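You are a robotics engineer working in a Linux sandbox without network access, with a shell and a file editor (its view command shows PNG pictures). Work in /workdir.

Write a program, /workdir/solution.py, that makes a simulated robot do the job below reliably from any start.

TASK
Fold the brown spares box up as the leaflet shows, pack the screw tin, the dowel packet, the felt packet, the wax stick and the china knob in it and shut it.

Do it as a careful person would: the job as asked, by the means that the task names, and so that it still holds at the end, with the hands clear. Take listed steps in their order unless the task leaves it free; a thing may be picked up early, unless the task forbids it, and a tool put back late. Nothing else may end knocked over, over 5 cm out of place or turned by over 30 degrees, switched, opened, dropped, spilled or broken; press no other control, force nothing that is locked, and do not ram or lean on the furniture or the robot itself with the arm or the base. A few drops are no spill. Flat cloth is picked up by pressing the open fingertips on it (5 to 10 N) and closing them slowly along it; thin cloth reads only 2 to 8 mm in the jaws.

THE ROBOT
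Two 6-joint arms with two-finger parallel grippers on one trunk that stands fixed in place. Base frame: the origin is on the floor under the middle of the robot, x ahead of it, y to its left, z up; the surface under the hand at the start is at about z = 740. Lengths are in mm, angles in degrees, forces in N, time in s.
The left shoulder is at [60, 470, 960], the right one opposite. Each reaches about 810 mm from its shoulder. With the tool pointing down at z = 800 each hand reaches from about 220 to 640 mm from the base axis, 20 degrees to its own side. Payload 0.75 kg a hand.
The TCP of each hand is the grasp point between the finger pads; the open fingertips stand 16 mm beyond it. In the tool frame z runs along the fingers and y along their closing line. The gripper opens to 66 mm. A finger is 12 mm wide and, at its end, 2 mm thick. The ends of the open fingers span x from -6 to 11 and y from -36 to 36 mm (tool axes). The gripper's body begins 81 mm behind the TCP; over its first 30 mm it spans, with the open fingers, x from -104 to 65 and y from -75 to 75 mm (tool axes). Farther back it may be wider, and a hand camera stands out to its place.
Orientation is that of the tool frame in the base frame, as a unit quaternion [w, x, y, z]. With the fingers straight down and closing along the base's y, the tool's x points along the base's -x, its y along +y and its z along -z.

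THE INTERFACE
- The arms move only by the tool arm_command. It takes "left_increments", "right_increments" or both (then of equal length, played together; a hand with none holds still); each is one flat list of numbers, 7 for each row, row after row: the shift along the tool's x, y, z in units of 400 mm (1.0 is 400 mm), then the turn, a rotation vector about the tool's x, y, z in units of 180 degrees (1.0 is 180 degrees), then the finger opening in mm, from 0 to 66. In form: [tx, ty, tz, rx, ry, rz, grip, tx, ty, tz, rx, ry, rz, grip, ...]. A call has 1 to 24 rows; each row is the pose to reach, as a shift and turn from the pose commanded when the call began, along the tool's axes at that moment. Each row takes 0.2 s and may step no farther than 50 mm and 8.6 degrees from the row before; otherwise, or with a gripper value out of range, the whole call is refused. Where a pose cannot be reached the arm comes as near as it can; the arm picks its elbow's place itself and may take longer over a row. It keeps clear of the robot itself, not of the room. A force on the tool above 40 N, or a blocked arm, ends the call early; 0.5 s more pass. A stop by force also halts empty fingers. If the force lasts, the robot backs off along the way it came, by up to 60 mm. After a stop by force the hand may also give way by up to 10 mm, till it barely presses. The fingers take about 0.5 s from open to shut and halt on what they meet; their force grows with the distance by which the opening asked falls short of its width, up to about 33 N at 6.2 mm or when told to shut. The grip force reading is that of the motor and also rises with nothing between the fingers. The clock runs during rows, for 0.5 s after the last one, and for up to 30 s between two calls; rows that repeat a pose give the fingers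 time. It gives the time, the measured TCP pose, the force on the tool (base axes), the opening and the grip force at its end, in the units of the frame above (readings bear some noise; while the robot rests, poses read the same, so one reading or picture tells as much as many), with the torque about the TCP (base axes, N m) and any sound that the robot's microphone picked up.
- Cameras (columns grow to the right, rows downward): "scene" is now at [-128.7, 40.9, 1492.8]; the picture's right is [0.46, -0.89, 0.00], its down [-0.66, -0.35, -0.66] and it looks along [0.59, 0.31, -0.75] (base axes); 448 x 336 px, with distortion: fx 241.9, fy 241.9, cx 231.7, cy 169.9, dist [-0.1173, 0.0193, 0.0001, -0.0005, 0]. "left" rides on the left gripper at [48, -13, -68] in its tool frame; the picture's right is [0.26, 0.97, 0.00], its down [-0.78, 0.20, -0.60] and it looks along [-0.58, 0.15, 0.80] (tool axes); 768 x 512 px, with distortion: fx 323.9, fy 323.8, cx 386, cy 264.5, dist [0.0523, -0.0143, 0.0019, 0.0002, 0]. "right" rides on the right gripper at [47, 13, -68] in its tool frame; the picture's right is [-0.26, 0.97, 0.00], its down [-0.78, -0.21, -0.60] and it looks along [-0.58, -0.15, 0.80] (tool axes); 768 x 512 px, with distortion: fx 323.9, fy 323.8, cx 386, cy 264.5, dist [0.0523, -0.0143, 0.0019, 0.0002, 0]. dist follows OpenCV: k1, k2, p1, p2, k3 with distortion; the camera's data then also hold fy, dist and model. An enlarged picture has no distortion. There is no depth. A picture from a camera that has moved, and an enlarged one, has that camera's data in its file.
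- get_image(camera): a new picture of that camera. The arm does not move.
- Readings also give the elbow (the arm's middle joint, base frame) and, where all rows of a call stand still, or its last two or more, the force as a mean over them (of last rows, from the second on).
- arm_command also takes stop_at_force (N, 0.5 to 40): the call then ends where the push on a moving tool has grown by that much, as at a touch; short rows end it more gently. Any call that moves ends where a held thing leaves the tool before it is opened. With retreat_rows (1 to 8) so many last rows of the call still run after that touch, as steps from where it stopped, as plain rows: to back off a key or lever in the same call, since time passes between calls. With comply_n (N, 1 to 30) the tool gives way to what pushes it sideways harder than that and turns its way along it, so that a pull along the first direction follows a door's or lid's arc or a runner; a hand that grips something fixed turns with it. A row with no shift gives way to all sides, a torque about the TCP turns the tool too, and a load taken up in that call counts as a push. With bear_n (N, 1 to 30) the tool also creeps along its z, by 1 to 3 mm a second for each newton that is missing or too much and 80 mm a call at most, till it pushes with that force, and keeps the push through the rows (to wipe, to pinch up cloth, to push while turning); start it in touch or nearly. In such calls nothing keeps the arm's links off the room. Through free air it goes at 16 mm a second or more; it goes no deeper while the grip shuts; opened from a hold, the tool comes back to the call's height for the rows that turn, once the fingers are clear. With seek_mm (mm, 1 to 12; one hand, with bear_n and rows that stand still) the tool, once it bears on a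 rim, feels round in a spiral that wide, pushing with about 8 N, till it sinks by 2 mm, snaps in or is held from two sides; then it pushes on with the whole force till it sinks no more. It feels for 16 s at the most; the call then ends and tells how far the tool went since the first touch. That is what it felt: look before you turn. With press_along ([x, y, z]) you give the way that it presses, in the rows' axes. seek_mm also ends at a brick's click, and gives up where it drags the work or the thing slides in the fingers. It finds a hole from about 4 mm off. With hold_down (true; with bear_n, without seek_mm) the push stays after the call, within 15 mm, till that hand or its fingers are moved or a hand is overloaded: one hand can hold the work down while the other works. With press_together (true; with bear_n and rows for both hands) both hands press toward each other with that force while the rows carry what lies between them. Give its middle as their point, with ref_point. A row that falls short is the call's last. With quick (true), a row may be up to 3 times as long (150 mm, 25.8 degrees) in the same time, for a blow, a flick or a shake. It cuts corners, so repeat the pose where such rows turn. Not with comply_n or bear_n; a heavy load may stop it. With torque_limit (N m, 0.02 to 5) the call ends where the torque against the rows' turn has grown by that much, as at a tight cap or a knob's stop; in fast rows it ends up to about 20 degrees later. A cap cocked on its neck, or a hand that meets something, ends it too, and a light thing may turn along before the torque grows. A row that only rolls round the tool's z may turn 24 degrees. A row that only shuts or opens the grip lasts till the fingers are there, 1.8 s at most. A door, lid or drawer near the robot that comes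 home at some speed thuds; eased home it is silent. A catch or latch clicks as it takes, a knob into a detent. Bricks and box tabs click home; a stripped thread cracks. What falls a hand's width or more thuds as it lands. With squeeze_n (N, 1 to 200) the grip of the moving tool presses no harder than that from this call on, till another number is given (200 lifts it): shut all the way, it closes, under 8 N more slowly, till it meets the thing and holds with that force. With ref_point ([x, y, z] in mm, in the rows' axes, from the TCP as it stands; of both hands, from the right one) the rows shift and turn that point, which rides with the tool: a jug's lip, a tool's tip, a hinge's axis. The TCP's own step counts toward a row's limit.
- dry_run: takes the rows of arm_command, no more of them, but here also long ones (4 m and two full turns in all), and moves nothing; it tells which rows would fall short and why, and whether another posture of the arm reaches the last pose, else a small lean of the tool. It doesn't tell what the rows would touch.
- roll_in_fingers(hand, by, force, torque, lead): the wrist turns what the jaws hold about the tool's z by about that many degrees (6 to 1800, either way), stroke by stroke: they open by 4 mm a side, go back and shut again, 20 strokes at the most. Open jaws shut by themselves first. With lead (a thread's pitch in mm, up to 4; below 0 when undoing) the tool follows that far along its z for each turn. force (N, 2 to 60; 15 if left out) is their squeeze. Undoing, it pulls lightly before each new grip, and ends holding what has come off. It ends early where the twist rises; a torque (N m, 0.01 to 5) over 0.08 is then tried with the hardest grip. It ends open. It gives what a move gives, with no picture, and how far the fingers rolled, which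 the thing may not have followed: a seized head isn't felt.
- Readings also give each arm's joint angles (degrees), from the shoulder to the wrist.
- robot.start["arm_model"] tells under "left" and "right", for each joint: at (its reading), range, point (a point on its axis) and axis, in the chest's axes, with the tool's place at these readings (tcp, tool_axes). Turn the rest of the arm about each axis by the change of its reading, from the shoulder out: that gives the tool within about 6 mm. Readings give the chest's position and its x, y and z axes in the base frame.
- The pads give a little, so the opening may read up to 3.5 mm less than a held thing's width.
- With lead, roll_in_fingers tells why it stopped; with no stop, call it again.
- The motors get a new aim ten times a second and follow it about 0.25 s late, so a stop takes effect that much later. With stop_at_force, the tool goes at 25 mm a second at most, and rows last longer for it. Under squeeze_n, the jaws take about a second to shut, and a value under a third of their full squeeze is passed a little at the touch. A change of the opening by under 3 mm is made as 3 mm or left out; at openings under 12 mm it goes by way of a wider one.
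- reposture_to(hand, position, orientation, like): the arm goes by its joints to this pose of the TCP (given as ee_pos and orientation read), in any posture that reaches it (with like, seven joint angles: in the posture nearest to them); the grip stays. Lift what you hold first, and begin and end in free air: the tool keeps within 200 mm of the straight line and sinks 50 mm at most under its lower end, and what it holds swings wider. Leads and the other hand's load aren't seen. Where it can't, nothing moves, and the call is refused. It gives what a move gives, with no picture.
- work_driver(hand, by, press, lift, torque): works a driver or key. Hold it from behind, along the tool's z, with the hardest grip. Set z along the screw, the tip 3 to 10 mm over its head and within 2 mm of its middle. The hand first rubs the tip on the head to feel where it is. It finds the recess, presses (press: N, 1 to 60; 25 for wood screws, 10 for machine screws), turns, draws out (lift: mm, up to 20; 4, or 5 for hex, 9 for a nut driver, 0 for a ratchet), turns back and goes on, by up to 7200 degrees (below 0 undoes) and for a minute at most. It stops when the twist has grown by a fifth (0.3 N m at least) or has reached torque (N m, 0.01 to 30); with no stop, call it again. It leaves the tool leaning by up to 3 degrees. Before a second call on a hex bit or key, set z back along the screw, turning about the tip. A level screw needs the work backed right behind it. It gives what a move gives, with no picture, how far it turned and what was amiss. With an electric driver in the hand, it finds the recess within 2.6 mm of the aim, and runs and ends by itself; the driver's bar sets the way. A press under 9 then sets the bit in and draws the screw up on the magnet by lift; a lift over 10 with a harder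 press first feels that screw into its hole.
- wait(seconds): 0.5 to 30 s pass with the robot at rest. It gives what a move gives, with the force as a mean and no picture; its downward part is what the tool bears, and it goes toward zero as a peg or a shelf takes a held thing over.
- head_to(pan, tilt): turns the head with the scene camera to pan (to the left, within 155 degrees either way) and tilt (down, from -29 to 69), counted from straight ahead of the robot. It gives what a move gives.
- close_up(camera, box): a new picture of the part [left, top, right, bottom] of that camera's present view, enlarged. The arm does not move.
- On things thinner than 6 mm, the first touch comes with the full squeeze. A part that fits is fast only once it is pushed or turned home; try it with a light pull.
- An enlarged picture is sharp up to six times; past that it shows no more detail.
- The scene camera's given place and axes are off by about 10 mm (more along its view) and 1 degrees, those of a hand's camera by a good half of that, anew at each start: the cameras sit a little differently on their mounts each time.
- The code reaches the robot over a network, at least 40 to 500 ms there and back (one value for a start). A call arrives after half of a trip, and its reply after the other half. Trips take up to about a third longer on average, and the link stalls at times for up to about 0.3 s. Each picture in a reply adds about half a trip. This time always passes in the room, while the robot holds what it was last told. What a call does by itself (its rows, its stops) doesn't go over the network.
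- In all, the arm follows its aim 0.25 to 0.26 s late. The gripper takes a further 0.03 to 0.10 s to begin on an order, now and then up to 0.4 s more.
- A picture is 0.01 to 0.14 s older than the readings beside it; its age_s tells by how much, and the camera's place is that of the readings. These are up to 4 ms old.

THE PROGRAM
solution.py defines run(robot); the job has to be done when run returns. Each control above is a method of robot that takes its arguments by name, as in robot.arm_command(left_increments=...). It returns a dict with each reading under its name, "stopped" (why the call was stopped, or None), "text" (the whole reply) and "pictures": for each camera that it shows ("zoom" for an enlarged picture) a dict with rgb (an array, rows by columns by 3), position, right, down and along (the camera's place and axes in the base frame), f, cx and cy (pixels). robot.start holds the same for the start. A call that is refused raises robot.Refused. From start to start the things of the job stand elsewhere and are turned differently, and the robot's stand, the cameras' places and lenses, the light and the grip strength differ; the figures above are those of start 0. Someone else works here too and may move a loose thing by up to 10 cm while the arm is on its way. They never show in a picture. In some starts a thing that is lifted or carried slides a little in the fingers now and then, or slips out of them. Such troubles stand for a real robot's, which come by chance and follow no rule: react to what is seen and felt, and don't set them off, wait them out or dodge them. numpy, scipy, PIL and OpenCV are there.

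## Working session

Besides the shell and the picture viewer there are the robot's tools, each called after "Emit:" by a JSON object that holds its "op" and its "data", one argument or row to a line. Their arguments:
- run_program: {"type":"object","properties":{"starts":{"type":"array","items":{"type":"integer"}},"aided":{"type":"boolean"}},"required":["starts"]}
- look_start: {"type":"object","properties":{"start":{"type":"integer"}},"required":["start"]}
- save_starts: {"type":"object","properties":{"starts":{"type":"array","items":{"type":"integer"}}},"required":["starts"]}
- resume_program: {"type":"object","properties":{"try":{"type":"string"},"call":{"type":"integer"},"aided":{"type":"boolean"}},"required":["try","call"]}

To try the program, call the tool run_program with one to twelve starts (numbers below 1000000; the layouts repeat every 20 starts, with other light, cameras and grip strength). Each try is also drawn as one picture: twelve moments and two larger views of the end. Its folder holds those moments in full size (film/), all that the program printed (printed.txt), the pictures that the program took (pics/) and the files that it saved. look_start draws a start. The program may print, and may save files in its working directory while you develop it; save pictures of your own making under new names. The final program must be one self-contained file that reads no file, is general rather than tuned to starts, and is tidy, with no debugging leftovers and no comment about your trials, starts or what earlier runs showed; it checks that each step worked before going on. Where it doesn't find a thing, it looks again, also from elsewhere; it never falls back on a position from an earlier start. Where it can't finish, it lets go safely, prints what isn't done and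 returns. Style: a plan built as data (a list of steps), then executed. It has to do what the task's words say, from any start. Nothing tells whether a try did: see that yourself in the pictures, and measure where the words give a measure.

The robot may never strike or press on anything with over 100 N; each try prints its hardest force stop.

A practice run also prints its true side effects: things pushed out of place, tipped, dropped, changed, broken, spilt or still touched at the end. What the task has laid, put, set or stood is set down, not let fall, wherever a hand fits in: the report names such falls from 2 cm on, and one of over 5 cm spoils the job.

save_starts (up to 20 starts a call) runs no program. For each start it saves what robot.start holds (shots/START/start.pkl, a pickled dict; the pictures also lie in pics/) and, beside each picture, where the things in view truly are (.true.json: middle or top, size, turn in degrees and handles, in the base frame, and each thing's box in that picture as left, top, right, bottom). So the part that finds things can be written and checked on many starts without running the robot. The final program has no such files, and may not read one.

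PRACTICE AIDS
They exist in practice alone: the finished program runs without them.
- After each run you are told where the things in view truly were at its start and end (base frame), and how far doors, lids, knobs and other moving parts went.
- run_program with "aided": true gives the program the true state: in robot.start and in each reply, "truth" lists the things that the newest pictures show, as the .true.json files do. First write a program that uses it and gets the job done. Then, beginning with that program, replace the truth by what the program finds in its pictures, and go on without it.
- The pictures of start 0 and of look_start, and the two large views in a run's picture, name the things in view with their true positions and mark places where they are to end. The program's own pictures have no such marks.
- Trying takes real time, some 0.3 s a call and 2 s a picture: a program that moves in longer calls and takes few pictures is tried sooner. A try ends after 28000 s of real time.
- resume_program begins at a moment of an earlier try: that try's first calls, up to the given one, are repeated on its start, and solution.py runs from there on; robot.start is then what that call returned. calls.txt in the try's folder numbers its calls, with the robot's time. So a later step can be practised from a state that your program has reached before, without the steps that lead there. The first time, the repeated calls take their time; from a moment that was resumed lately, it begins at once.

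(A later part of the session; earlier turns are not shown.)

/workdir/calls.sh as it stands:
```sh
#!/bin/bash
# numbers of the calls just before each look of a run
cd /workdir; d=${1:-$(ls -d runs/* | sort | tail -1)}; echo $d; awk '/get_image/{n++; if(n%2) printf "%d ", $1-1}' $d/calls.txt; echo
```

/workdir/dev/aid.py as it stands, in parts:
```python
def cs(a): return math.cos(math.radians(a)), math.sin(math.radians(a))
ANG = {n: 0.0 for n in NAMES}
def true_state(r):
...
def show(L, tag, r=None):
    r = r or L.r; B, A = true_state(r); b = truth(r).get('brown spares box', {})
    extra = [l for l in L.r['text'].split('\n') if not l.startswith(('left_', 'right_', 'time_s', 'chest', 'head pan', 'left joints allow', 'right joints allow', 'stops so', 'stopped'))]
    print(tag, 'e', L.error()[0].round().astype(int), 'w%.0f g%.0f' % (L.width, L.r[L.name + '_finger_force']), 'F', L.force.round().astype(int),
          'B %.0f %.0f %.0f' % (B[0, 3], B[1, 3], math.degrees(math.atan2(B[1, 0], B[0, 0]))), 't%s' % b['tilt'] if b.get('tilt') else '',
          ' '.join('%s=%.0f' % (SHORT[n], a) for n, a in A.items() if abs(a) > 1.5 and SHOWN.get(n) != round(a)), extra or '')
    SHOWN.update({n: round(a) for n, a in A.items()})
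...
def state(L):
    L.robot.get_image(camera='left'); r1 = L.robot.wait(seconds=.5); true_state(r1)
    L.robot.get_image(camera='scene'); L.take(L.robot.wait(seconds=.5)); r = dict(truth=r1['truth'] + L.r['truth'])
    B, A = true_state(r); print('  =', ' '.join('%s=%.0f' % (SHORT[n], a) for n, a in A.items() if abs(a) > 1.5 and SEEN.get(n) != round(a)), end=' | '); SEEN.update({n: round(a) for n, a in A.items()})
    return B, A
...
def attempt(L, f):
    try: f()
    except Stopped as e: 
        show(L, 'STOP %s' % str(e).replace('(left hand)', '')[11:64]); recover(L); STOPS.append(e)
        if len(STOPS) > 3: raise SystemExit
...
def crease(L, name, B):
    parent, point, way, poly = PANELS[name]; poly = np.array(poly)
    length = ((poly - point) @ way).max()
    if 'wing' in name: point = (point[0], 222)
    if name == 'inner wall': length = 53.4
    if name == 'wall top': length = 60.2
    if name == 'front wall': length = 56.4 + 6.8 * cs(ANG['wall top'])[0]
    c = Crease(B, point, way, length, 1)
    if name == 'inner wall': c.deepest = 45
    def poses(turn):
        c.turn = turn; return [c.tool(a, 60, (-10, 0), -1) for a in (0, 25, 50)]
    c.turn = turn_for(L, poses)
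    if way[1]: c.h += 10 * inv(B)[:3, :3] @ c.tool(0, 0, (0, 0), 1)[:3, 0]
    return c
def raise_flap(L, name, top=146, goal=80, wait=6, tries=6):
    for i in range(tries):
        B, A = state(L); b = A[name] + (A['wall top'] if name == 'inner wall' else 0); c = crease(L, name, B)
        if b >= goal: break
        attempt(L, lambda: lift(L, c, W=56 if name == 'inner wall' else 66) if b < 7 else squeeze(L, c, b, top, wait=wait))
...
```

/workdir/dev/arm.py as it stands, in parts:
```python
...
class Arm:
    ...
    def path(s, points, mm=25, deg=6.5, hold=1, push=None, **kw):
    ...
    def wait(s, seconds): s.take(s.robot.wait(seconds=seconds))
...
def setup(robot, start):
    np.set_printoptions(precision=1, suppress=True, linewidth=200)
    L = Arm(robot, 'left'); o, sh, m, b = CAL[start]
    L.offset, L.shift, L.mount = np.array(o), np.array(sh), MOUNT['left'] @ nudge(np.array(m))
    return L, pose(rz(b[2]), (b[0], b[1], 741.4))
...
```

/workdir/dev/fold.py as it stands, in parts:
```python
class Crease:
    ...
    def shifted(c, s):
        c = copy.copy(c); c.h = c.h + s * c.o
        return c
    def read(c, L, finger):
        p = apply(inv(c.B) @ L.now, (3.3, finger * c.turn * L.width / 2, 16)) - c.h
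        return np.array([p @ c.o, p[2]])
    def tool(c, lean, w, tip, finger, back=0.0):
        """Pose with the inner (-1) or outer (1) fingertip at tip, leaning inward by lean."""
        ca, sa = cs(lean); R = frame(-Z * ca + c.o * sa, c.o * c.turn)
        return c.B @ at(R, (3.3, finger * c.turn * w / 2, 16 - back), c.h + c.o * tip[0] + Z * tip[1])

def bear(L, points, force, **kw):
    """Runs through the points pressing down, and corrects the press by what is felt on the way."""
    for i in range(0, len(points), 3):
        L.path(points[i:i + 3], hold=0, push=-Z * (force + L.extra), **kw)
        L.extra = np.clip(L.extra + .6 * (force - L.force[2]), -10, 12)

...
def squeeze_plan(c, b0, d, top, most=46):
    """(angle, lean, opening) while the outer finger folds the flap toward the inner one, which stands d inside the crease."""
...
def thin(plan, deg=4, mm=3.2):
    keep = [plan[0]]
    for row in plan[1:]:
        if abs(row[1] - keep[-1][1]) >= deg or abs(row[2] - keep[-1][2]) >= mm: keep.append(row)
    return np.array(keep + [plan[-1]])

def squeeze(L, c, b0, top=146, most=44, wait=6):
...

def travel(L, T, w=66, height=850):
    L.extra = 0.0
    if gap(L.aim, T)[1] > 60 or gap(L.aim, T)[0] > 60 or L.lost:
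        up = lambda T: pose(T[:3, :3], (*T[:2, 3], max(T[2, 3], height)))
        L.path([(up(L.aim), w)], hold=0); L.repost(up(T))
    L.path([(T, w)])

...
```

Emit:
{"op": "resume_program", "data": {
  "try": "048_start1",
  "call": 463,
  "aided": true
}}

```text
start 1: the program ran to its end; ended at 773 s after 23 calls; force stops 0; side effects: none; picture: runs/057_start1/film.png
truly, at the start (base frame, mm): brown spares box middle [451.0, 396.0, 741.0], turned 6.0 degrees; screw tin middle [453.0, 96.0, 753.0], turned -96.0 degrees; brown spares box inside top [451.0, 397.0, 743.0], turned 6.0 degrees; dowel packet middle [359.0, 80.0, 753.0], turned -90.0 degrees; felt packet middle [442.0, 12.0, 752.0], turned -104.0 degrees; wax stick middle [347.0, -35.0, 752.0], turned -101.0 degrees; china knob middle [437.0, -66.0, 756.0], turned -96.0 degrees; flat grey tray middle [399.0, 18.0, 745.0], turned -96.0 degrees; brown spares box inner wall middle [469.0, 226.0, 741.0], turned to -0.0 degrees (shut 90.0, open 0.0); brown spares box left front ear middle [339.0, 276.0, 741.0], turned to -0.0 degrees (shut 90.0, open 0.0); brown spares box wall top middle [466.0, 256.0, 741.0], turned to -0.0 degrees (shut 90.0, open 0.0); brown spares box left side middle [328.0, 383.0, 741.0], turned to 0.0 degrees (shut 90.0, open 0.0); brown spares box front wall middle [463.0, 287.0, 741.0], turned to -0.0 degrees (shut 90.0, open 0.0); brown spares box left back ear middle [317.0, 490.0, 741.0], turned to 0.0 degrees (shut 90.0, open 0.0)
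truly, at the end (base frame, mm): brown spares box middle [468.0, 451.0, 742.0], turned -10.0 degrees; screw tin middle [453.0, 96.0, 753.0], turned -96.0 degrees; brown spares box inside top [468.0, 453.0, 743.0], turned -10.0 degrees; dowel packet middle [359.0, 80.0, 753.0], turned -90.0 degrees; felt packet middle [442.0, 12.0, 752.0], turned -104.0 degrees; wax stick middle [347.0, -35.0, 752.0], turned -101.0 degrees; china knob middle [437.0, -66.0, 756.0], turned -96.0 degrees; brown spares box inner wall middle [449.0, 345.0, 805.0], turned to 85.5 degrees (shut 90.0, open 0.0); brown spares box left front ear middle [387.0, 384.0, 770.0], turned to 85.8 degrees (shut 90.0, open 0.0); brown spares box front wall middle [450.0, 352.0, 761.0], turned to 44.5 degrees (shut 90.0, open 0.0); brown spares box left side middle [372.0, 468.0, 769.0], turned to 89.0 degrees (shut 90.0, open 0.0); brown spares box right front ear middle [521.0, 359.0, 771.0], turned to 83.3 degrees (shut 90.0, open 0.0); brown spares box right side middle [564.0, 434.0, 769.0], turned to 86.6 degrees (shut 90.0, open 0.0); brown spares box left back ear middle [415.0, 543.0, 770.0], turned to 85.1 degrees (shut 90.0, open 0.0); brown spares box right back ear middle [550.0, 521.0, 771.0], turned to 80.2 degrees (shut 90.0, open 0.0); brown spares box back wall middle [486.0, 559.0, 741.0], turned to -0.0 degrees (shut 90.0, open 0.0)
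truly, parts that move: brown spares box inner wall turns from 90 (shut) to 0 (open) degrees: -0 at the start, -0 to 105.3 on the way, 85.5 at the end; brown spares box left front ear turns from 90 (shut) to 0 (open) degrees: -0 at the start, -0 to 137.2 on the way, 85.8 at the end; brown spares box wall top turns from 90 (shut) to 0 (open) degrees: -0 at the start, -0 to 2.7 on the way, 1.5 at the end; brown spares box left side turns from 90 (shut) to 0 (open) degrees: 0 at the start, 0 to 92 on the way, 89 at the end; brown spares box front wall turns from 90 (shut) to 0 (open) degrees: -0 at the start, -0 to 49.9 on the way, 44.5 at the end; brown spares box left back ear turns from 90 (shut) to 0 (open) degrees: 0 at the start, 0 to 85.1 on the way, 85.1 at the end; brown spares box right front ear turns from 90 (shut) to 0 (open) degrees: 80.5 at the start, 80.5 to 83.3 on the way, 83.3 at the end; brown spares box right side turns from 90 (shut) to 0 (open) degrees: 78.9 at the start, 78.9 to 87.6 on the way, 86.6 at the end
  = ls=77 rs=79 lfe=83 lbe=85 rbe=80 fw=50 iw=84 | [ 6. 63.] e [ 0 -2  2] w0 g17 F [-2 -1  7] B 468 451 -10  ls=77 rs=79 lfe=84 lbe=85 rbe=80 fw=52 wt=2 iw=105 
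[-9. 62.] e [ 1 -1  5] w0 g17 F [ 0  0 10] B 468 451 -10  ls=79 rs=80 lfe=105 fw=66 
[-25.  59.] e [1 0 5] w0 g17 F [-1  0  9] B 468 451 -10  ls=88 rs=87 lfe=130 fw=79 wt=3 
[-38.  55.] e [ 1 -2  5] w0 g17 F [ 0 -1  9] B 468 451 -10  ls=92 rs=88 lfe=137 fw=84 
[-51.  47.] e [1 1 2] w0 g17 F [ 1 -1  2] B 468 451 -10  ls=89 rs=87 lfe=87 fw=52 wt=2 iw=102 
[-56.  43.] e [0 0 0] w0 g17 F [ 1 -1  2] B 468 451 -10  lfe=86 fw=49 iw=87 
[-60.  38.] e [-4 -1 -5] w0 g17 F [ 2 -1  1] B 468 451 -10  fw=47 iw=86 
[-62.  31.] e [ -7  -2 -11] w0 g17 F [ 1 -1  1] B 468 451 -10   
[-63.  23.] e [-10  -2 -16] w0 g17 F [ 2 -1  2] B 468 451 -10  fw=45 iw=88 
held e [-11  -2 -17] w0 g17 F [1 0 1] B 468 451 -10  iw=90 
[-68.  91.] e [0 1 0] w0 g17 F [-1  1 -2] B 468 451 -10  iw=86 
  = ls=89 rs=87 lfe=86 rfe=83 fw=44 iw=86 |
```

```bash
cd /workdir && python3 - <<'E'
s=open('dev/aid.py').read()
s=s.replace("    if name == 'inner wall': c.deepest = 45\n","    if name in ('inner wall', 'wall top'): c.deepest = 45\n")
s=s.replace("b = A[name] + (A['wall top'] if name == 'inner wall' else 0)","b = A['inner wall'] + A['wall top'] if name in ('inner wall', 'wall top') else A[name]")
open('dev/aid.py','w').write(s)
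E
cat > dev/e1.py <<'E'
def run(robot):
    L,B=setup(robot,1); L.lost=True
    raise_flap(L,'wall top',top=150,goal=82,tries=5)
    raise_flap(L,'front wall',top=115,goal=60,tries=4)
    state(L)
E
./b.sh base.py kin.py vis.py box.py arm.py aid.py fold.py e1.py
```

```text
(no output)
```

Emit:
{"op": "resume_program", "data": {
  "try": "048_start1",
  "call": 324,
  "aided": true
}}

```text
start 1: the program ran to its end; ended at 793 s after 169 calls; force stops 0; side effects: none; picture: runs/058_start1/film.png
truly, at the start (base frame, mm): brown spares box middle [451.0, 396.0, 741.0], turned 6.0 degrees; screw tin middle [453.0, 96.0, 753.0], turned -96.0 degrees; brown spares box inside top [451.0, 397.0, 743.0], turned 6.0 degrees; dowel packet middle [359.0, 80.0, 753.0], turned -90.0 degrees; felt packet middle [442.0, 12.0, 752.0], turned -104.0 degrees; wax stick middle [347.0, -35.0, 752.0], turned -101.0 degrees; china knob middle [437.0, -66.0, 756.0], turned -96.0 degrees; flat grey tray middle [399.0, 18.0, 745.0], turned -96.0 degrees; brown spares box inner wall middle [469.0, 226.0, 741.0], turned to -0.0 degrees (shut 90.0, open 0.0); brown spares box left front ear middle [339.0, 276.0, 741.0], turned to -0.0 degrees (shut 90.0, open 0.0); brown spares box wall top middle [466.0, 256.0, 741.0], turned to -0.0 degrees (shut 90.0, open 0.0); brown spares box left side middle [328.0, 383.0, 741.0], turned to 0.0 degrees (shut 90.0, open 0.0); brown spares box front wall middle [463.0, 287.0, 741.0], turned to -0.0 degrees (shut 90.0, open 0.0); brown spares box left back ear middle [317.0, 490.0, 741.0], turned to 0.0 degrees (shut 90.0, open 0.0)
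truly, at the end (base frame, mm): brown spares box middle [479.0, 495.0, 742.0], turned -12.0 degrees; screw tin middle [453.0, 96.0, 753.0], turned -96.0 degrees; brown spares box inside top [479.0, 497.0, 743.0], turned -12.0 degrees; dowel packet middle [359.0, 80.0, 753.0], turned -90.0 degrees; felt packet middle [442.0, 12.0, 752.0], turned -104.0 degrees; wax stick middle [347.0, -35.0, 752.0], turned -101.0 degrees; china knob middle [437.0, -66.0, 756.0], turned -96.0 degrees; brown spares box inner wall middle [462.0, 413.0, 815.0], turned to -1.3 degrees (shut 90.0, open 0.0); brown spares box wall top middle [457.0, 392.0, 793.0], turned to 71.7 degrees (shut 90.0, open 0.0); brown spares box front wall middle [460.0, 402.0, 766.0], turned to 62.3 degrees (shut 90.0, open 0.0); brown spares box left front ear middle [387.0, 434.0, 777.0], turned to 89.4 degrees (shut 90.0, open 0.0); brown spares box left side middle [376.0, 516.0, 768.0], turned to 71.8 degrees (shut 90.0, open 0.0); brown spares box right side middle [583.0, 473.0, 767.0], turned to 69.9 degrees (shut 90.0, open 0.0); brown spares box left back ear middle [420.0, 590.0, 777.0], turned to 84.2 degrees (shut 90.0, open 0.0); brown spares box right back ear middle [573.0, 561.0, 777.0], turned to 79.5 degrees (shut 90.0, open 0.0); brown spares box back wall middle [501.0, 602.0, 741.0], turned to -0.0 degrees (shut 90.0, open 0.0)
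truly, parts that move: brown spares box inner wall turns from 90 (shut) to 0 (open) degrees: -0 at the start, -2.8 to 14.4 on the way, -1.3 at the end; brown spares box left front ear turns from 90 (shut) to 0 (open) degrees: -0 at the start, -0 to 153.3 on the way, 89.4 at the end; brown spares box wall top turns from 90 (shut) to 0 (open) degrees: -0 at the start, -0 to 149.7 on the way, 71.7 at the end; brown spares box left side turns from 90 (shut) to 0 (open) degrees: 0 at the start, 0 to 81 on the way, 71.8 at the end; brown spares box front wall turns from 90 (shut) to 0 (open) degrees: -0 at the start, -0.1 to 113.6 on the way, 62.3 at the end; brown spares box left back ear turns from 90 (shut) to 0 (open) degrees: 0 at the start, 0 to 85.3 on the way, 84.2 at the end; brown spares box right back ear turns from 90 (shut) to 0 (open) degrees: 80.5 at the start, 79.5 to 80.5 on the way, 79.5 at the end; brown spares box back wall turns from 90 (shut) to 0 (open) degrees: -0 at the start, -0 to -0 on the way, -0 at the end
  = ls=76 rs=79 lbe=85 rbe=80 | lifted e [-2 -3 -1] w58 g2 F [-2 -5 14] B 464 426 -9  ls=76 rs=79 lfe=82 rfe=80 lbe=85 rbe=80 wt=33 iw=14 
  = lfe=82 rfe=80 wt=13 | sq60 e [ 0 -1  1] w60 g6 F [-1 -4 21] B 465 432 -9  wt=47 
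  = wt=23 | sq74 e [ 0 -2  1] w56 g3 F [-1 -4 20] B 466 434 -9  wt=63 iw=12 
  = wt=33 | sq122 e [-2 -2  0] w17 g0 F [-2 -5 21] B 466 440 -9  wt=114 iw=9 
  = wt=64 | sq150 e [-1  0  0] w19 g0 F [-2 -3 22] B 467 445 -9  ls=77 lfe=92 rfe=92 wt=150 iw=7 
  = ls=77 lfe=83 wt=88 | STOP row 2 : the held thing left the tool; the commanded p e [0 0 0] w56 g0 F [0 1 6] B 468 453 -10  lfe=82 rfe=80 fw=32 wt=96 
  = lfe=82 fw=19 wt=89 | sq72 e [-1 -1  1] w55 g3 F [ 0 -5 21] B 469 457 -10  lfe=94 rfe=90 fw=72 wt=82 
  = lfe=83 fw=38 wt=83 | STOP row 3 : the held thing left the tool; the commanded p e [0 0 0] w30 g1 F [-2  0  5] B 470 471 -10  ls=68 rs=68 lfe=150 rfe=150 lbe=84 fw=105 wt=68 
  = ls=72 rs=70 lfe=87 rfe=86 lbe=84 fw=55 wt=72 | sq114 e [-2 -5  0] w29 g0 F [-1 -6 22] B 477 492 -12  ls=56 rs=56 lfe=140 rfe=139 fw=109 wt=54 iw=-2 
  = lfe=89 rfe=89 fw=62 |
```

```bash
cd /workdir && ./calls.sh && cat > dev/e1.py <<'E'
def run(robot):
    L,B=setup(robot,1); L.lost=True; ANG['front wall']=62
    for n in ('left side','right side'):
        B,A=state(L); c=crease(L,n,B); attempt(L,lambda:squeeze(L,c,A[n],95,wait=1))
    B,A=state(L); c=crease(L,'front wall',B); fw=A['front wall']; h=A['wall top']+A['inner wall']; x=32
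    on = lambda fw, h: 55 * np.array(cs(fw)) + x * np.array(cs(fw + h)) + 1.4 * np.array(cs(fw + h - 90))
    T = lambda p, w, a=0: (c.tool(a, w, p, -1), w)
    travel(L, T(on(fw, h) + [8, 28], 56, -20)[0],56); L.path([T(on(fw, h) + [0, 4], 56, -20)], mm=8)
    def go(s,z,w,a,g=None,say=True,**kw):
        for again in range(3):
            try: L.path([(T((s - max(w, 8) * cs(a)[0], z), w, a)[0], w if g is None else g)], mm=2.5, **kw); break
            except Stopped as e:
                print(L.r['stopped'][:40])
                if 'held' not in str(e): raise
        Bn,_=true_state(L.r); d=(Bn[:3,3]-B[:3,3])@(B[:3,:3]@c.o)
        if say: show(L,'%s'%(c.read(L,-1)-[d,0]).round())
    for r in ((42,63,48,-20),(25,58,42,-15),(8,55,38,-12),(-5,53,36,-12),(-10,50,35,-12),(-12,44,34,-10)): go(*r,squeeze_n=8)
    for r in ((-13,38,30,-6),(-13,32,25,-3),(-13,26,18,0),(-13,20,12,0),(-13,16,8,0),(-13,14,0,0)): go(*r,max(0,r[2]-3),squeeze_n=20)
    go(-3,16,30,0)
E
./b.sh base.py kin.py vis.py box.py arm.py aid.py fold.py e1.py
```

```text
runs/058_start1
0 25 41 58 75 91 117 134 154 168 188 211 232 255 259 282 301 324 349 365 381 399 417 438 456 471 489 
```

```bash
cd /workdir && tail -7 runs/058_start1/calls.txt | cut -c1-100
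```

```text
487 784.8 s wait
488 787.1 s arm_command
489 789.7 s arm_command
490 789.9 s get_image
491 791.1 s wait
492 791.3 s get_image
493 792.5 s wait
```

Emit:
{"op": "resume_program", "data": {
  "try": "058_start1",
  "call": 489,
  "aided": true
}}

```text
start 1: the program ran to its end; ended at 865 s after 53 calls; force stops 0; side effects: none; picture: runs/059_start1/film.png
truly, at the start (base frame, mm): brown spares box middle [451.0, 396.0, 741.0], turned 6.0 degrees; screw tin middle [453.0, 96.0, 753.0], turned -96.0 degrees; brown spares box inside top [451.0, 397.0, 743.0], turned 6.0 degrees; dowel packet middle [359.0, 80.0, 753.0], turned -90.0 degrees; felt packet middle [442.0, 12.0, 752.0], turned -104.0 degrees; wax stick middle [347.0, -35.0, 752.0], turned -101.0 degrees; china knob middle [437.0, -66.0, 756.0], turned -96.0 degrees; flat grey tray middle [399.0, 18.0, 745.0], turned -96.0 degrees; brown spares box inner wall middle [469.0, 226.0, 741.0], turned to -0.0 degrees (shut 90.0, open 0.0); brown spares box left front ear middle [339.0, 276.0, 741.0], turned to -0.0 degrees (shut 90.0, open 0.0); brown spares box wall top middle [466.0, 256.0, 741.0], turned to -0.0 degrees (shut 90.0, open 0.0); brown spares box left side middle [328.0, 383.0, 741.0], turned to 0.0 degrees (shut 90.0, open 0.0); brown spares box front wall middle [463.0, 287.0, 741.0], turned to -0.0 degrees (shut 90.0, open 0.0); brown spares box left back ear middle [317.0, 490.0, 741.0], turned to 0.0 degrees (shut 90.0, open 0.0)
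truly, at the end (base frame, mm): brown spares box middle [403.0, 457.0, 742.0], turned -33.0 degrees; screw tin middle [453.0, 96.0, 753.0], turned -96.0 degrees; brown spares box inside top [404.0, 458.0, 743.0], turned -33.0 degrees; dowel packet middle [359.0, 80.0, 753.0], turned -90.0 degrees; felt packet middle [442.0, 12.0, 752.0], turned -104.0 degrees; wax stick middle [347.0, -35.0, 752.0], turned -101.0 degrees; china knob middle [437.0, -66.0, 756.0], turned -96.0 degrees; brown spares box right side middle [485.0, 404.0, 769.0], turned to 87.0 degrees (shut 90.0, open 0.0); brown spares box right back ear middle [506.0, 490.0, 770.0], turned to 79.5 degrees (shut 90.0, open 0.0); brown spares box back wall middle [462.0, 549.0, 741.0], turned to -0.0 degrees (shut 90.0, open 0.0); brown spares box inner wall middle [354.0, 381.0, 805.0], turned to 1.6 degrees (shut 90.0, open 0.0); brown spares box front wall middle [349.0, 373.0, 763.0], turned to 50.0 degrees (shut 90.0, open 0.0); brown spares box wall top middle [341.0, 361.0, 786.0], turned to 89.2 degrees (shut 90.0, open 0.0); brown spares box left back ear middle [390.0, 562.0, 769.0], turned to 84.2 degrees (shut 90.0, open 0.0); brown spares box left front ear middle [304.0, 427.0, 769.0], turned to 89.4 degrees (shut 90.0, open 0.0); brown spares box left side middle [321.0, 509.0, 769.0], turned to 89.3 degrees (shut 90.0, open 0.0)
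truly, parts that move: brown spares box inner wall turns from 90 (shut) to 0 (open) degrees: -0 at the start, -2.8 to 14.4 on the way, 1.6 at the end; brown spares box left front ear turns from 90 (shut) to 0 (open) degrees: -0 at the start, -0 to 153.3 on the way, 89.4 at the end; brown spares box wall top turns from 90 (shut) to 0 (open) degrees: -0 at the start, -0 to 149.7 on the way, 89.2 at the end; brown spares box left side turns from 90 (shut) to 0 (open) degrees: 0 at the start, 0 to 92 on the way, 89.3 at the end; brown spares box front wall turns from 90 (shut) to 0 (open) degrees: -0 at the start, -0.1 to 113.6 on the way, 50 at the end; brown spares box left back ear turns from 90 (shut) to 0 (open) degrees: 0 at the start, 0 to 85.3 on the way, 84.2 at the end; brown spares box right back ear turns from 90 (shut) to 0 (open) degrees: 80.5 at the start, 79.5 to 80.5 on the way, 79.5 at the end; brown spares box back wall turns from 90 (shut) to 0 (open) degrees: -0 at the start, -0.1 to -0 on the way, -0 at the end
  = ls=72 rs=70 lfe=89 rfe=89 lbe=84 rbe=80 fw=62 wt=72 | sq95 e [-1  1  0] w60 g10 F [-8  1 20] B 481 495 -12  ls=92 rs=70 lfe=89 rfe=89 lbe=84 rbe=80 fw=62 wt=72 
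  = ls=89 | sq95 e [-1 -1  1] w60 g9 F [10 -1 19] B 478 495 -12  ls=89 rs=92 
  = rs=87 fw=61 | [-57.  67.] e [ 3 -1  4] w50 g0 F [ 1 -2  7] B 405 456 -32  rs=88 lfe=92 rfe=95 fw=46 wt=111 iw=3 
[-69.  59.] e [1 0 1] w44 g0 F [ 3 -1 -1] B 403 457 -33  rs=87 lfe=89 rfe=89 fw=50 wt=89 iw=2 
[-81.  55.] e [0 0 0] w37 g0 F [ 3 -1 -1] B 403 457 -33   
[-94.  52.] e [-1  1 -1] w37 g0 F [ 0 -1  0] B 403 457 -33   
[-97.  50.] e [-1  0  0] w34 g0 F [0 0 1] B 403 457 -33   
[-98.  42.] e [-2  0 -2] w34 g0 F [0 0 0] B 403 457 -33   
[-94.  38.] e [1 0 0] w28 g0 F [-3  0  0] B 403 457 -33   
[-89.  32.] e [1 0 0] w21 g0 F [-3  0  1] B 403 457 -33   
[-83.  26.] e [1 0 0] w15 g0 F [-3  0  1] B 403 457 -33   
[-76.  19.] e [ 0  0 -1] w10 g0 F [-1  0  0] B 403 457 -33   
[-72.  16.] e [0 0 0] w6 g0 F [1 0 2] B 403 457 -33   
[-73.  14.] e [0 0 0] w0 g17 F [-3  0  1] B 403 457 -33   
[-85.  15.] e [ 0 -1 -1] w30 g0 F [ 2  0 -1] B 403 457 -33
```

```bash
cd /workdir && sed -i 's/def travel(L, T, w=66, height=850)/def travel(L, T, w=66, height=910)/' dev/fold.py && ./calls.sh | tail -1 | awk '{print $(NF-1),$NF}' && python3 - <<'E'
s=open('dev/e1.py').read()
a=s.index("    for n in ('left side'"); b=s.index("    B,A=state(L); c=crease(L,'front wall'")
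open('dev/e1.py','w').write(s[:a]+s[b:])
E
./b.sh base.py kin.py vis.py box.py arm.py aid.py fold.py e1.py
```

```text
505 521
```

Emit:
{"op": "resume_program", "data": {
  "try": "059_start1",
  "call": 521,
  "aided": true
}}

```text
start 1: the program crashed; ended at 859 s after 17 calls; force stops 1, the hardest at 49 N; side effects: spares front is still touched; spares inner is still touched; picture: runs/060_start1/film.png
truly, at the start (base frame, mm): brown spares box middle [451.0, 396.0, 741.0], turned 6.0 degrees; screw tin middle [453.0, 96.0, 753.0], turned -96.0 degrees; brown spares box inside top [451.0, 397.0, 743.0], turned 6.0 degrees; dowel packet middle [359.0, 80.0, 753.0], turned -90.0 degrees; felt packet middle [442.0, 12.0, 752.0], turned -104.0 degrees; wax stick middle [347.0, -35.0, 752.0], turned -101.0 degrees; china knob middle [437.0, -66.0, 756.0], turned -96.0 degrees; flat grey tray middle [399.0, 18.0, 745.0], turned -96.0 degrees; brown spares box inner wall middle [469.0, 226.0, 741.0], turned to -0.0 degrees (shut 90.0, open 0.0); brown spares box left front ear middle [339.0, 276.0, 741.0], turned to -0.0 degrees (shut 90.0, open 0.0); brown spares box wall top middle [466.0, 256.0, 741.0], turned to -0.0 degrees (shut 90.0, open 0.0); brown spares box left side middle [328.0, 383.0, 741.0], turned to 0.0 degrees (shut 90.0, open 0.0); brown spares box front wall middle [463.0, 287.0, 741.0], turned to -0.0 degrees (shut 90.0, open 0.0); brown spares box left back ear middle [317.0, 490.0, 741.0], turned to 0.0 degrees (shut 90.0, open 0.0)
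truly, at the end (base frame, mm): brown spares box middle [488.0, 511.0, 741.0], turned -12.0 degrees; screw tin middle [453.0, 96.0, 753.0], turned -96.0 degrees; brown spares box inside top [489.0, 513.0, 743.0], turned -12.0 degrees; dowel packet middle [359.0, 80.0, 753.0], turned -90.0 degrees; felt packet middle [442.0, 12.0, 752.0], turned -104.0 degrees; wax stick middle [347.0, -35.0, 752.0], turned -101.0 degrees; china knob middle [437.0, -66.0, 756.0], turned -96.0 degrees; brown spares box wall top middle [470.0, 427.0, 796.0], turned to 93.2 degrees (shut 90.0, open 0.0); brown spares box inner wall middle [477.0, 457.0, 794.0], turned to 10.6 degrees (shut 90.0, open 0.0); brown spares box front wall middle [470.0, 427.0, 769.0], turned to 82.0 degrees (shut 90.0, open 0.0); brown spares box left front ear middle [406.0, 449.0, 769.0], turned to 90.6 degrees (shut 90.0, open 0.0); brown spares box left side middle [394.0, 531.0, 769.0], turned to 90.1 degrees (shut 90.0, open 0.0); brown spares box right side middle [582.0, 491.0, 769.0], turned to 91.7 degrees (shut 90.0, open 0.0); brown spares box left back ear middle [440.0, 604.0, 769.0], turned to 84.2 degrees (shut 90.0, open 0.0); brown spares box right back ear middle [571.0, 578.0, 768.0], turned to 79.5 degrees (shut 90.0, open 0.0); brown spares box back wall middle [512.0, 618.0, 741.0], turned to 0.0 degrees (shut 90.0, open 0.0)
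truly, parts that move: brown spares box inner wall turns from 90 (shut) to 0 (open) degrees: -0 at the start, -1.3 to 15.2 on the way, 10.6 at the end; brown spares box left front ear turns from 90 (shut) to 0 (open) degrees: -0 at the start, -0 to 98.6 on the way, 90.6 at the end; brown spares box wall top turns from 90 (shut) to 0 (open) degrees: -0 at the start, -0 to 98.2 on the way, 93.2 at the end; brown spares box left side turns from 90 (shut) to 0 (open) degrees: 0 at the start, 0 to 92 on the way, 90.1 at the end; brown spares box front wall turns from 90 (shut) to 0 (open) degrees: -0 at the start, -0 to 82 on the way, 82 at the end; brown spares box left back ear turns from 90 (shut) to 0 (open) degrees: 0 at the start, 0 to 84.2 on the way, 84.2 at the end; brown spares box right front ear turns from 90 (shut) to 0 (open) degrees: 89.1 at the start, 89 to 89.1 on the way, 89 at the end; brown spares box right side turns from 90 (shut) to 0 (open) degrees: 69.9 at the start, 69.9 to 92 on the way, 91.7 at the end
  = ls=89 rs=87 lfe=89 lbe=84 rbe=80 fw=61 wt=72 | [-3. 64.] e [0 0 1] w49 g0 F [ 0 -1  2] B 477 495 -13  ls=89 rs=87 lfe=89 lbe=84 rbe=80 fw=63 wt=92 
[-14.  60.] e [ 1 -1  2] w43 g0 F [ 3 -2  0] B 477 497 -12  fw=71 wt=97 
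[-23.  57.] e [ 1 -1  2] w37 g0 F [ 2 -1  0] B 478 499 -12  ls=90 rs=90 lfe=94 fw=77 wt=98 iw=2 
[-25.  56.] e [ 0 -3  3] w37 g0 F [ 0 -4  9] B 480 507 -13  lfe=95 fw=79 wt=97 iw=5 
[-25.  55.] e [ 1 -5  5] w37 g6 F [-2 -4 14] B 482 509 -13  lfe=96 wt=96 iw=6 
[-27.  54.] e [ 1 -4  9] w37 g5 F [-6 -4 20] B 482 509 -13  ls=91 rs=92 lfe=98 fw=81 wt=93 iw=11 
[-28.  52.] e [ 5 -2 14] w36 g21 F [-14  -2  30] B 485 511 -12  lfe=99 fw=82 wt=91 iw=15 
[-28.  52.] e [ 7  1 20] w36 g22 F [-15   0  36] B 486 511 -12  ls=90 lfe=92 
stopped in row 3 (left hand): the force 
Traceback (most recent call last):
  File "solution.py", line 629, in run
    for r in ((-13,38,30,-6),(-13,32,25,-3),(-13,26,18,0),(-13,20,12,0),(-13,16,8,0),(-13,14,0,0)): go(*r,max(0,r[2]-3),squeeze_n=20)
                                                                                                    ~~^^^^^^^^^^^^^^^^^^^^^^^^^^^^^^^
  File "solution.py", line 622, in go
    try: L.path([(T((s - max(w, 8) * cs(a)[0], z), w, a)[0], w if g is None else g)], mm=2.5, **kw); break
         ~~~~~~^^^^^^^^^^^^^^^^^^^^^^^^^^^^^^^^^^^^^^^^^^^^^^^^^^^^^^^^^^^^^^^^^^^^^^^^^^^^^^^^^^^^
  File "solution.py", line 341, in path
    return s.send(rows + [rows[-1]] * hold, **kw)
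           ~~~~~~^^^^^^^^^^^^^^^^^^^^^^^^^^^^^^^^
  File "solution.py", line 322, in send
    s.sent = s.q.copy(); s.aim_q = s.q.copy(); s.lost = True; raise Stopped(r['stopped'][:90])
                                                              ^^^^^^^^^^^^^^^^^^^^^^^^^^^^^^^^
<run_path>.Stopped: stopped in row 3 (left hand): the force on the tool passed its limit at 49 N (the readings
```

```bash
cd /workdir && cat >> dev/fold.py <<'E'

def curl(L, c, b0, d=25, top=152, press=24):
    """Folds the strip between the two creases: the outer fingertip drags the inner wall away from its root."""
    first = c.shifted(6.8); first.length = 53.4; p = np.array([-d, 1.5])
    plan = [(b, a, w) for b, a, w in squeeze_plan(first, b0, d + 6.8, 72)]; a0 = plan[-1][1]
    for b in np.arange(73, top + .1):
        a = min(44, max(a0, .8 * (b - 93))); n = np.array([cs(b)[1], -cs(b)[0]]); r = 6.8 * np.array(cs(max(0, b - 88)))
        v = first.on(b) + r - p
        plan.append((b, a, max((1.4 + (r - p) @ n) / (np.array(cs(a)) @ n), v @ cs(a) - .098 * (v @ cs(a + 90)))))
    plan = thin(np.array(plan), 3); e = first.on(b0) + [6.8, 0]; out = max(-d, e[0] + 7 - 66)
    travel(L, c.tool(-1, 66, (out, 70), -1))
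    L.path([c.tool(-1, 66, (out, max(5, e[1] - 8)), -1)], mm=15, hold=0); L.path([c.tool(-1, 66, p + [0, 3.5], -1)], mm=4)
    L.path([c.tool(0, 66, p, -1)], mm=2); L.path([c.tool(0, 66, p, -1)], push=-Z * 16)
    for i in range(0, len(plan), 3):
        bear(L, [(c.tool(a, w - 1, p, -1), max(0, w - 1.5)) for b, a, w in plan[i:i + 3]], press - 8 * (plan[i][0] > 90), squeeze_n=20)
        if plan[i][0] > 75: show(L, 'c%.0f' % plan[i:i + 3][-1][0])
    L.wait(5); b, a, w = plan[-1]
    L.path([(c.tool(a, x, p, -1), x) for x in np.linspace(w, 66, 8)], hold=0, push=-Z * 8, squeeze_n=200)
    L.path([(c.tool(a * .3, 66, p + [0, 15], -1), 66), (c.tool(0, 66, (p[0], 70), -1), 66)])
E
cat > dev/e1.py <<'E'
def run(robot):
    L,B=setup(robot,1); L.lost=True
    B,A=state(L); c=crease(L,'inner wall',B); attempt(L,lambda:squeeze(L,c,A['inner wall']+A['wall top'],98,wait=4))
    B,A=state(L); c=crease(L,'wall top',B); attempt(L,lambda:curl(L,c,A['inner wall']+A['wall top']))
    state(L)
E
./b.sh base.py kin.py vis.py box.py arm.py aid.py fold.py e1.py
```

```text
(no output)
```

Emit:
{"op": "resume_program", "data": {
  "try": "048_start1",
  "call": 369,
  "aided": true
}}

```text
start 1: the program ran to its end; ended at 660 s after 41 calls; force stops 0; side effects: none; picture: runs/061_start1/film.png
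truly, at the start (base frame, mm): brown spares box middle [451.0, 396.0, 741.0], turned 6.0 degrees; screw tin middle [453.0, 96.0, 753.0], turned -96.0 degrees; brown spares box inside top [451.0, 397.0, 743.0], turned 6.0 degrees; dowel packet middle [359.0, 80.0, 753.0], turned -90.0 degrees; felt packet middle [442.0, 12.0, 752.0], turned -104.0 degrees; wax stick middle [347.0, -35.0, 752.0], turned -101.0 degrees; china knob middle [437.0, -66.0, 756.0], turned -96.0 degrees; flat grey tray middle [399.0, 18.0, 745.0], turned -96.0 degrees; brown spares box inner wall middle [469.0, 226.0, 741.0], turned to -0.0 degrees (shut 90.0, open 0.0); brown spares box left front ear middle [339.0, 276.0, 741.0], turned to -0.0 degrees (shut 90.0, open 0.0); brown spares box wall top middle [466.0, 256.0, 741.0], turned to -0.0 degrees (shut 90.0, open 0.0); brown spares box left side middle [328.0, 383.0, 741.0], turned to 0.0 degrees (shut 90.0, open 0.0); brown spares box front wall middle [463.0, 287.0, 741.0], turned to -0.0 degrees (shut 90.0, open 0.0); brown spares box left back ear middle [317.0, 490.0, 741.0], turned to 0.0 degrees (shut 90.0, open 0.0)
truly, at the end (base frame, mm): brown spares box middle [463.0, 433.0, 742.0], turned -9.0 degrees; screw tin middle [453.0, 96.0, 753.0], turned -96.0 degrees; brown spares box inside top [464.0, 435.0, 743.0], turned -9.0 degrees; dowel packet middle [359.0, 80.0, 753.0], turned -90.0 degrees; felt packet middle [442.0, 12.0, 752.0], turned -104.0 degrees; wax stick middle [347.0, -35.0, 752.0], turned -101.0 degrees; china knob middle [437.0, -66.0, 756.0], turned -96.0 degrees; brown spares box inner wall middle [439.0, 288.0, 769.0], turned to 81.5 degrees (shut 90.0, open 0.0); brown spares box wall top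 middle [440.0, 295.0, 742.0], turned to 1.4 degrees (shut 90.0, open 0.0); brown spares box front wall middle [445.0, 325.0, 741.0], turned to 0.0 degrees (shut 90.0, open 0.0); brown spares box left front ear middle [376.0, 364.0, 775.0], turned to 82.4 degrees (shut 90.0, open 0.0); brown spares box right front ear middle [522.0, 339.0, 774.0], turned to 80.3 degrees (shut 90.0, open 0.0); brown spares box left side middle [362.0, 450.0, 768.0], turned to 76.5 degrees (shut 90.0, open 0.0); brown spares box right side middle [564.0, 416.0, 769.0], turned to 78.9 degrees (shut 90.0, open 0.0); brown spares box left back ear middle [403.0, 525.0, 775.0], turned to 85.2 degrees (shut 90.0, open 0.0); brown spares box right back ear middle [549.0, 503.0, 774.0], turned to 80.4 degrees (shut 90.0, open 0.0)
truly, parts that move: brown spares box inner wall turns from 90 (shut) to 0 (open) degrees: -0 at the start, -0 to 140.4 on the way, 81.5 at the end; brown spares box left front ear turns from 90 (shut) to 0 (open) degrees: -0 at the start, -0 to 82.5 on the way, 82.4 at the end; brown spares box wall top turns from 90 (shut) to 0 (open) degrees: -0 at the start, -0.3 to 12.5 on the way, 1.4 at the end; brown spares box left side turns from 90 (shut) to 0 (open) degrees: 0 at the start, 0 to 76.5 on the way, 76.5 at the end; brown spares box front wall turns from 90 (shut) to 0 (open) degrees: -0 at the start, -0.1 to -0 on the way, 0 at the end; brown spares box left back ear turns from 90 (shut) to 0 (open) degrees: 0 at the start, 0 to 85.3 on the way, 85.2 at the end; brown spares box right back ear turns from 90 (shut) to 0 (open) degrees: 80.5 at the start, 80.4 to 80.5 on the way, 80.4 at the end; brown spares box back wall turns from 90 (shut) to 0 (open) degrees: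 -0 at the start, -0 to -0 on the way, -0 at the end
  = ls=76 rs=79 lfe=82 rfe=80 lbe=85 rbe=80 iw=30 | sq97 e [0 0 0] w39 g0 F [ 1 -4 19] B 464 431 -9  ls=76 rs=79 lfe=82 rfe=80 lbe=85 rbe=80 wt=11 iw=93 
  = iw=51 | c92 e [0 0 0] w34 g0 F [ 1 -3 21] B 464 432 -9  wt=7 iw=86 
c114 e [ 0 -2  0] w31 g4 F [-2 -3 18] B 464 432 -9  wt=11 iw=95 
c126 e [ 0 -2  1] w28 g3 F [-1 -4 16] B 464 432 -9  wt=12 iw=107 
c138 e [ 0 -2  1] w23 g0 F [-1 -2 17] B 464 432 -9  iw=122 
c152 e [-1 -1  1] w17 g0 F [ 2 -5 17] B 464 432 -9  wt=10 iw=138 
  = iw=82 |
```

```bash
cd /workdir && ./calls.sh | tail -1 | awk '{print $(NF-2),$(NF-1),$NF}' && python3 - <<'E'
s=open('dev/fold.py').read()
s=s[:s.index("def curl(")]+'''def curl(L, c, b0, d=17, press=22):
    """Folds the strip between the two creases by taking it at the foot of the raised inner wall."""
    first = c.shifted(6.8); first.length = 53.4; p = np.array([-d, 1.5]); w = d + 8.2
    plan = thin(squeeze_plan(first, b0, d + 6.8, 70), 3); e = first.on(b0) + [6.8, 0]; out = max(-d, e[0] + 7 - 66)
    travel(L, c.tool(-1, 66, (out, 70), -1))
    L.path([c.tool(-1, 66, (out, max(5, e[1] - 8)), -1)], mm=15, hold=0); L.path([c.tool(-1, 66, p + [0, 3.5], -1)], mm=4)
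    L.path([c.tool(0, 66, p, -1)], mm=2); L.path([c.tool(0, 66, p, -1)], push=-Z * 16)
    bear(L, [(c.tool(a, x - 1, p, -1), x - 1) for b, a, x in plan] + [(c.tool(-1, x, p, -1), x) for x in (w + 10, w + 6, w + 3)], press, squeeze_n=18)
    bear(L, [(c.tool(-1, w, p, -1), w - 8)] * 3, press); show(L, 'foot')
    for a, x in ((3, w), (6, w - .5), (9, w - 1.5), (12, w - 3.5), (13, w - 6), (13, w - 7)):
        bear(L, [(c.tool(a, x, p, -1), x - 8)] * 2, press); show(L, 'c%.0f' % a)
    L.wait(5)
    L.path([(c.tool(a, x, p, -1), x) for x in np.linspace(x, 66, 8)], hold=0, push=-Z * 8, squeeze_n=200)
    L.path([(c.tool(a * .3, 66, p + [0, 15], -1), 66), (c.tool(0, 66, (p[0], 70), -1), 66)])
'''
open('dev/fold.py','w').write(s)
E
cat > dev/e1.py <<'E'
def run(robot):
    L,B=setup(robot,1); L.lost=True
    B,A=state(L); c=crease(L,'wall top',B); attempt(L,lambda:curl(L,c,A['inner wall']+A['wall top']))
    state(L)
E
./b.sh base.py kin.py vis.py box.py arm.py aid.py fold.py e1.py
```

```text
369 387 406
```

Emit:
{"op": "resume_program", "data": {
  "try": "061_start1",
  "call": 387,
  "aided": true
}}

```text
start 1: the program ran to its end; ended at 665 s after 28 calls; force stops 0; side effects: none; picture: runs/062_start1/film.png
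truly, at the start (base frame, mm): brown spares box middle [451.0, 396.0, 741.0], turned 6.0 degrees; screw tin middle [453.0, 96.0, 753.0], turned -96.0 degrees; brown spares box inside top [451.0, 397.0, 743.0], turned 6.0 degrees; dowel packet middle [359.0, 80.0, 753.0], turned -90.0 degrees; felt packet middle [442.0, 12.0, 752.0], turned -104.0 degrees; wax stick middle [347.0, -35.0, 752.0], turned -101.0 degrees; china knob middle [437.0, -66.0, 756.0], turned -96.0 degrees; flat grey tray middle [399.0, 18.0, 745.0], turned -96.0 degrees; brown spares box inner wall middle [469.0, 226.0, 741.0], turned to -0.0 degrees (shut 90.0, open 0.0); brown spares box left front ear middle [339.0, 276.0, 741.0], turned to -0.0 degrees (shut 90.0, open 0.0); brown spares box wall top middle [466.0, 256.0, 741.0], turned to -0.0 degrees (shut 90.0, open 0.0); brown spares box left side middle [328.0, 383.0, 741.0], turned to 0.0 degrees (shut 90.0, open 0.0); brown spares box front wall middle [463.0, 287.0, 741.0], turned to -0.0 degrees (shut 90.0, open 0.0); brown spares box left back ear middle [317.0, 490.0, 741.0], turned to 0.0 degrees (shut 90.0, open 0.0)
truly, at the end (base frame, mm): brown spares box middle [463.0, 437.0, 742.0], turned -9.0 degrees; screw tin middle [453.0, 96.0, 753.0], turned -96.0 degrees; brown spares box inside top [463.0, 439.0, 743.0], turned -9.0 degrees; dowel packet middle [359.0, 80.0, 753.0], turned -90.0 degrees; felt packet middle [442.0, 12.0, 752.0], turned -104.0 degrees; wax stick middle [347.0, -35.0, 752.0], turned -101.0 degrees; china knob middle [437.0, -66.0, 756.0], turned -96.0 degrees; brown spares box inner wall middle [438.0, 284.0, 767.0], turned to 52.2 degrees (shut 90.0, open 0.0); brown spares box wall top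 middle [440.0, 299.0, 742.0], turned to 11.0 degrees (shut 90.0, open 0.0); brown spares box front wall middle [445.0, 329.0, 742.0], turned to -0.0 degrees (shut 90.0, open 0.0); brown spares box left front ear middle [376.0, 368.0, 775.0], turned to 82.4 degrees (shut 90.0, open 0.0); brown spares box right front ear middle [522.0, 343.0, 774.0], turned to 80.2 degrees (shut 90.0, open 0.0); brown spares box left side middle [361.0, 454.0, 768.0], turned to 76.5 degrees (shut 90.0, open 0.0); brown spares box right side middle [563.0, 420.0, 769.0], turned to 78.9 degrees (shut 90.0, open 0.0); brown spares box left back ear middle [403.0, 529.0, 775.0], turned to 85.1 degrees (shut 90.0, open 0.0); brown spares box right back ear middle [549.0, 507.0, 774.0], turned to 80.3 degrees (shut 90.0, open 0.0)
truly, parts that move: brown spares box inner wall turns from 90 (shut) to 0 (open) degrees: -0 at the start, -0 to 93.2 on the way, 52.2 at the end; brown spares box left front ear turns from 90 (shut) to 0 (open) degrees: -0 at the start, -0 to 82.5 on the way, 82.4 at the end; brown spares box wall top turns from 90 (shut) to 0 (open) degrees: -0 at the start, -0 to 24.3 on the way, 11 at the end; brown spares box left side turns from 90 (shut) to 0 (open) degrees: 0 at the start, 0 to 76.5 on the way, 76.5 at the end; brown spares box front wall turns from 90 (shut) to 0 (open) degrees: -0 at the start, -0.1 to -0 on the way, -0 at the end; brown spares box left back ear turns from 90 (shut) to 0 (open) degrees: 0 at the start, 0 to 85.2 on the way, 85.1 at the end; brown spares box right front ear turns from 90 (shut) to 0 (open) degrees: 80.3 at the start, 80.2 to 80.3 on the way, 80.2 at the end; brown spares box right side turns from 90 (shut) to 0 (open) degrees: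 78.9 at the start, 78.9 to 78.9 on the way, 78.9 at the end
  = ls=76 rs=79 lfe=82 rfe=80 lbe=85 rbe=80 iw=51 | foot e [-1 -1  0] w24 g15 F [-1 -1 25] B 463 432 -9  ls=76 rs=79 lfe=82 rfe=80 lbe=85 rbe=80 wt=6 iw=82 
c3 e [-1  0  0] w24 g13 F [ 1 -2 22] B 463 432 -9  wt=13 iw=81 
c6 e [-1 -1  0] w23 g21 F [ 1 -3 22] B 464 432 -9  wt=17 iw=82 
c9 e [-1 -1  0] w23 g17 F [ 2 -3 22] B 464 432 -9  wt=19 
c12 e [-1 -2  0] w22 g16 F [ 0 -2 22] B 464 432 -9  wt=22 iw=83 
c13 e [-1 -3  1] w22 g16 F [-1 -4 20] B 464 432 -10  wt=24 
c13 e [-1 -4  1] w22 g15 F [ 1 -5 21] B 464 432 -10   
  = wt=11 iw=52 |
```

```bash
cd /workdir && python3 - <<'E'
s=open('dev/fold.py').read()
a=s.index("    bear(L, [(c.tool(a, x - 1, p, -1), x - 1) for b, a, x in plan]"); b=s.index("    L.wait(5)\n    L.path([(c.tool(a, x, p, -1), x) for x in np.linspace(x")
s=s[:a]+'''    bear(L, [(c.tool(a, x - 1, p, -1), x - 1) for b, a, x in plan] + [(c.tool(-2, x, p, -1), x) for x in (w + 10, w + 6)], press, squeeze_n=200)
    for i in range(3):
        bear(L, [(c.tool(-4, w + 5, p, -1), w + 5)] * 2, press)
        bear(L, [(c.tool(-4, w - 1, p, -1), w - 10)] * 4, press); show(L, 'foot %.1f' % c.read(L, 1)[1])
        for a, x in ((5, w - 1.5), (13, w - 4)):
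            bear(L, [(c.tool(a, x, p, -1), x - 10)] * 3, press); show(L, 'c %.1f' % c.read(L, 1)[1])
'''+s[b:]
open('dev/fold.py','w').write(s)
E
./b.sh base.py kin.py vis.py box.py arm.py aid.py fold.py e1.py
```

```text
(no output)
```

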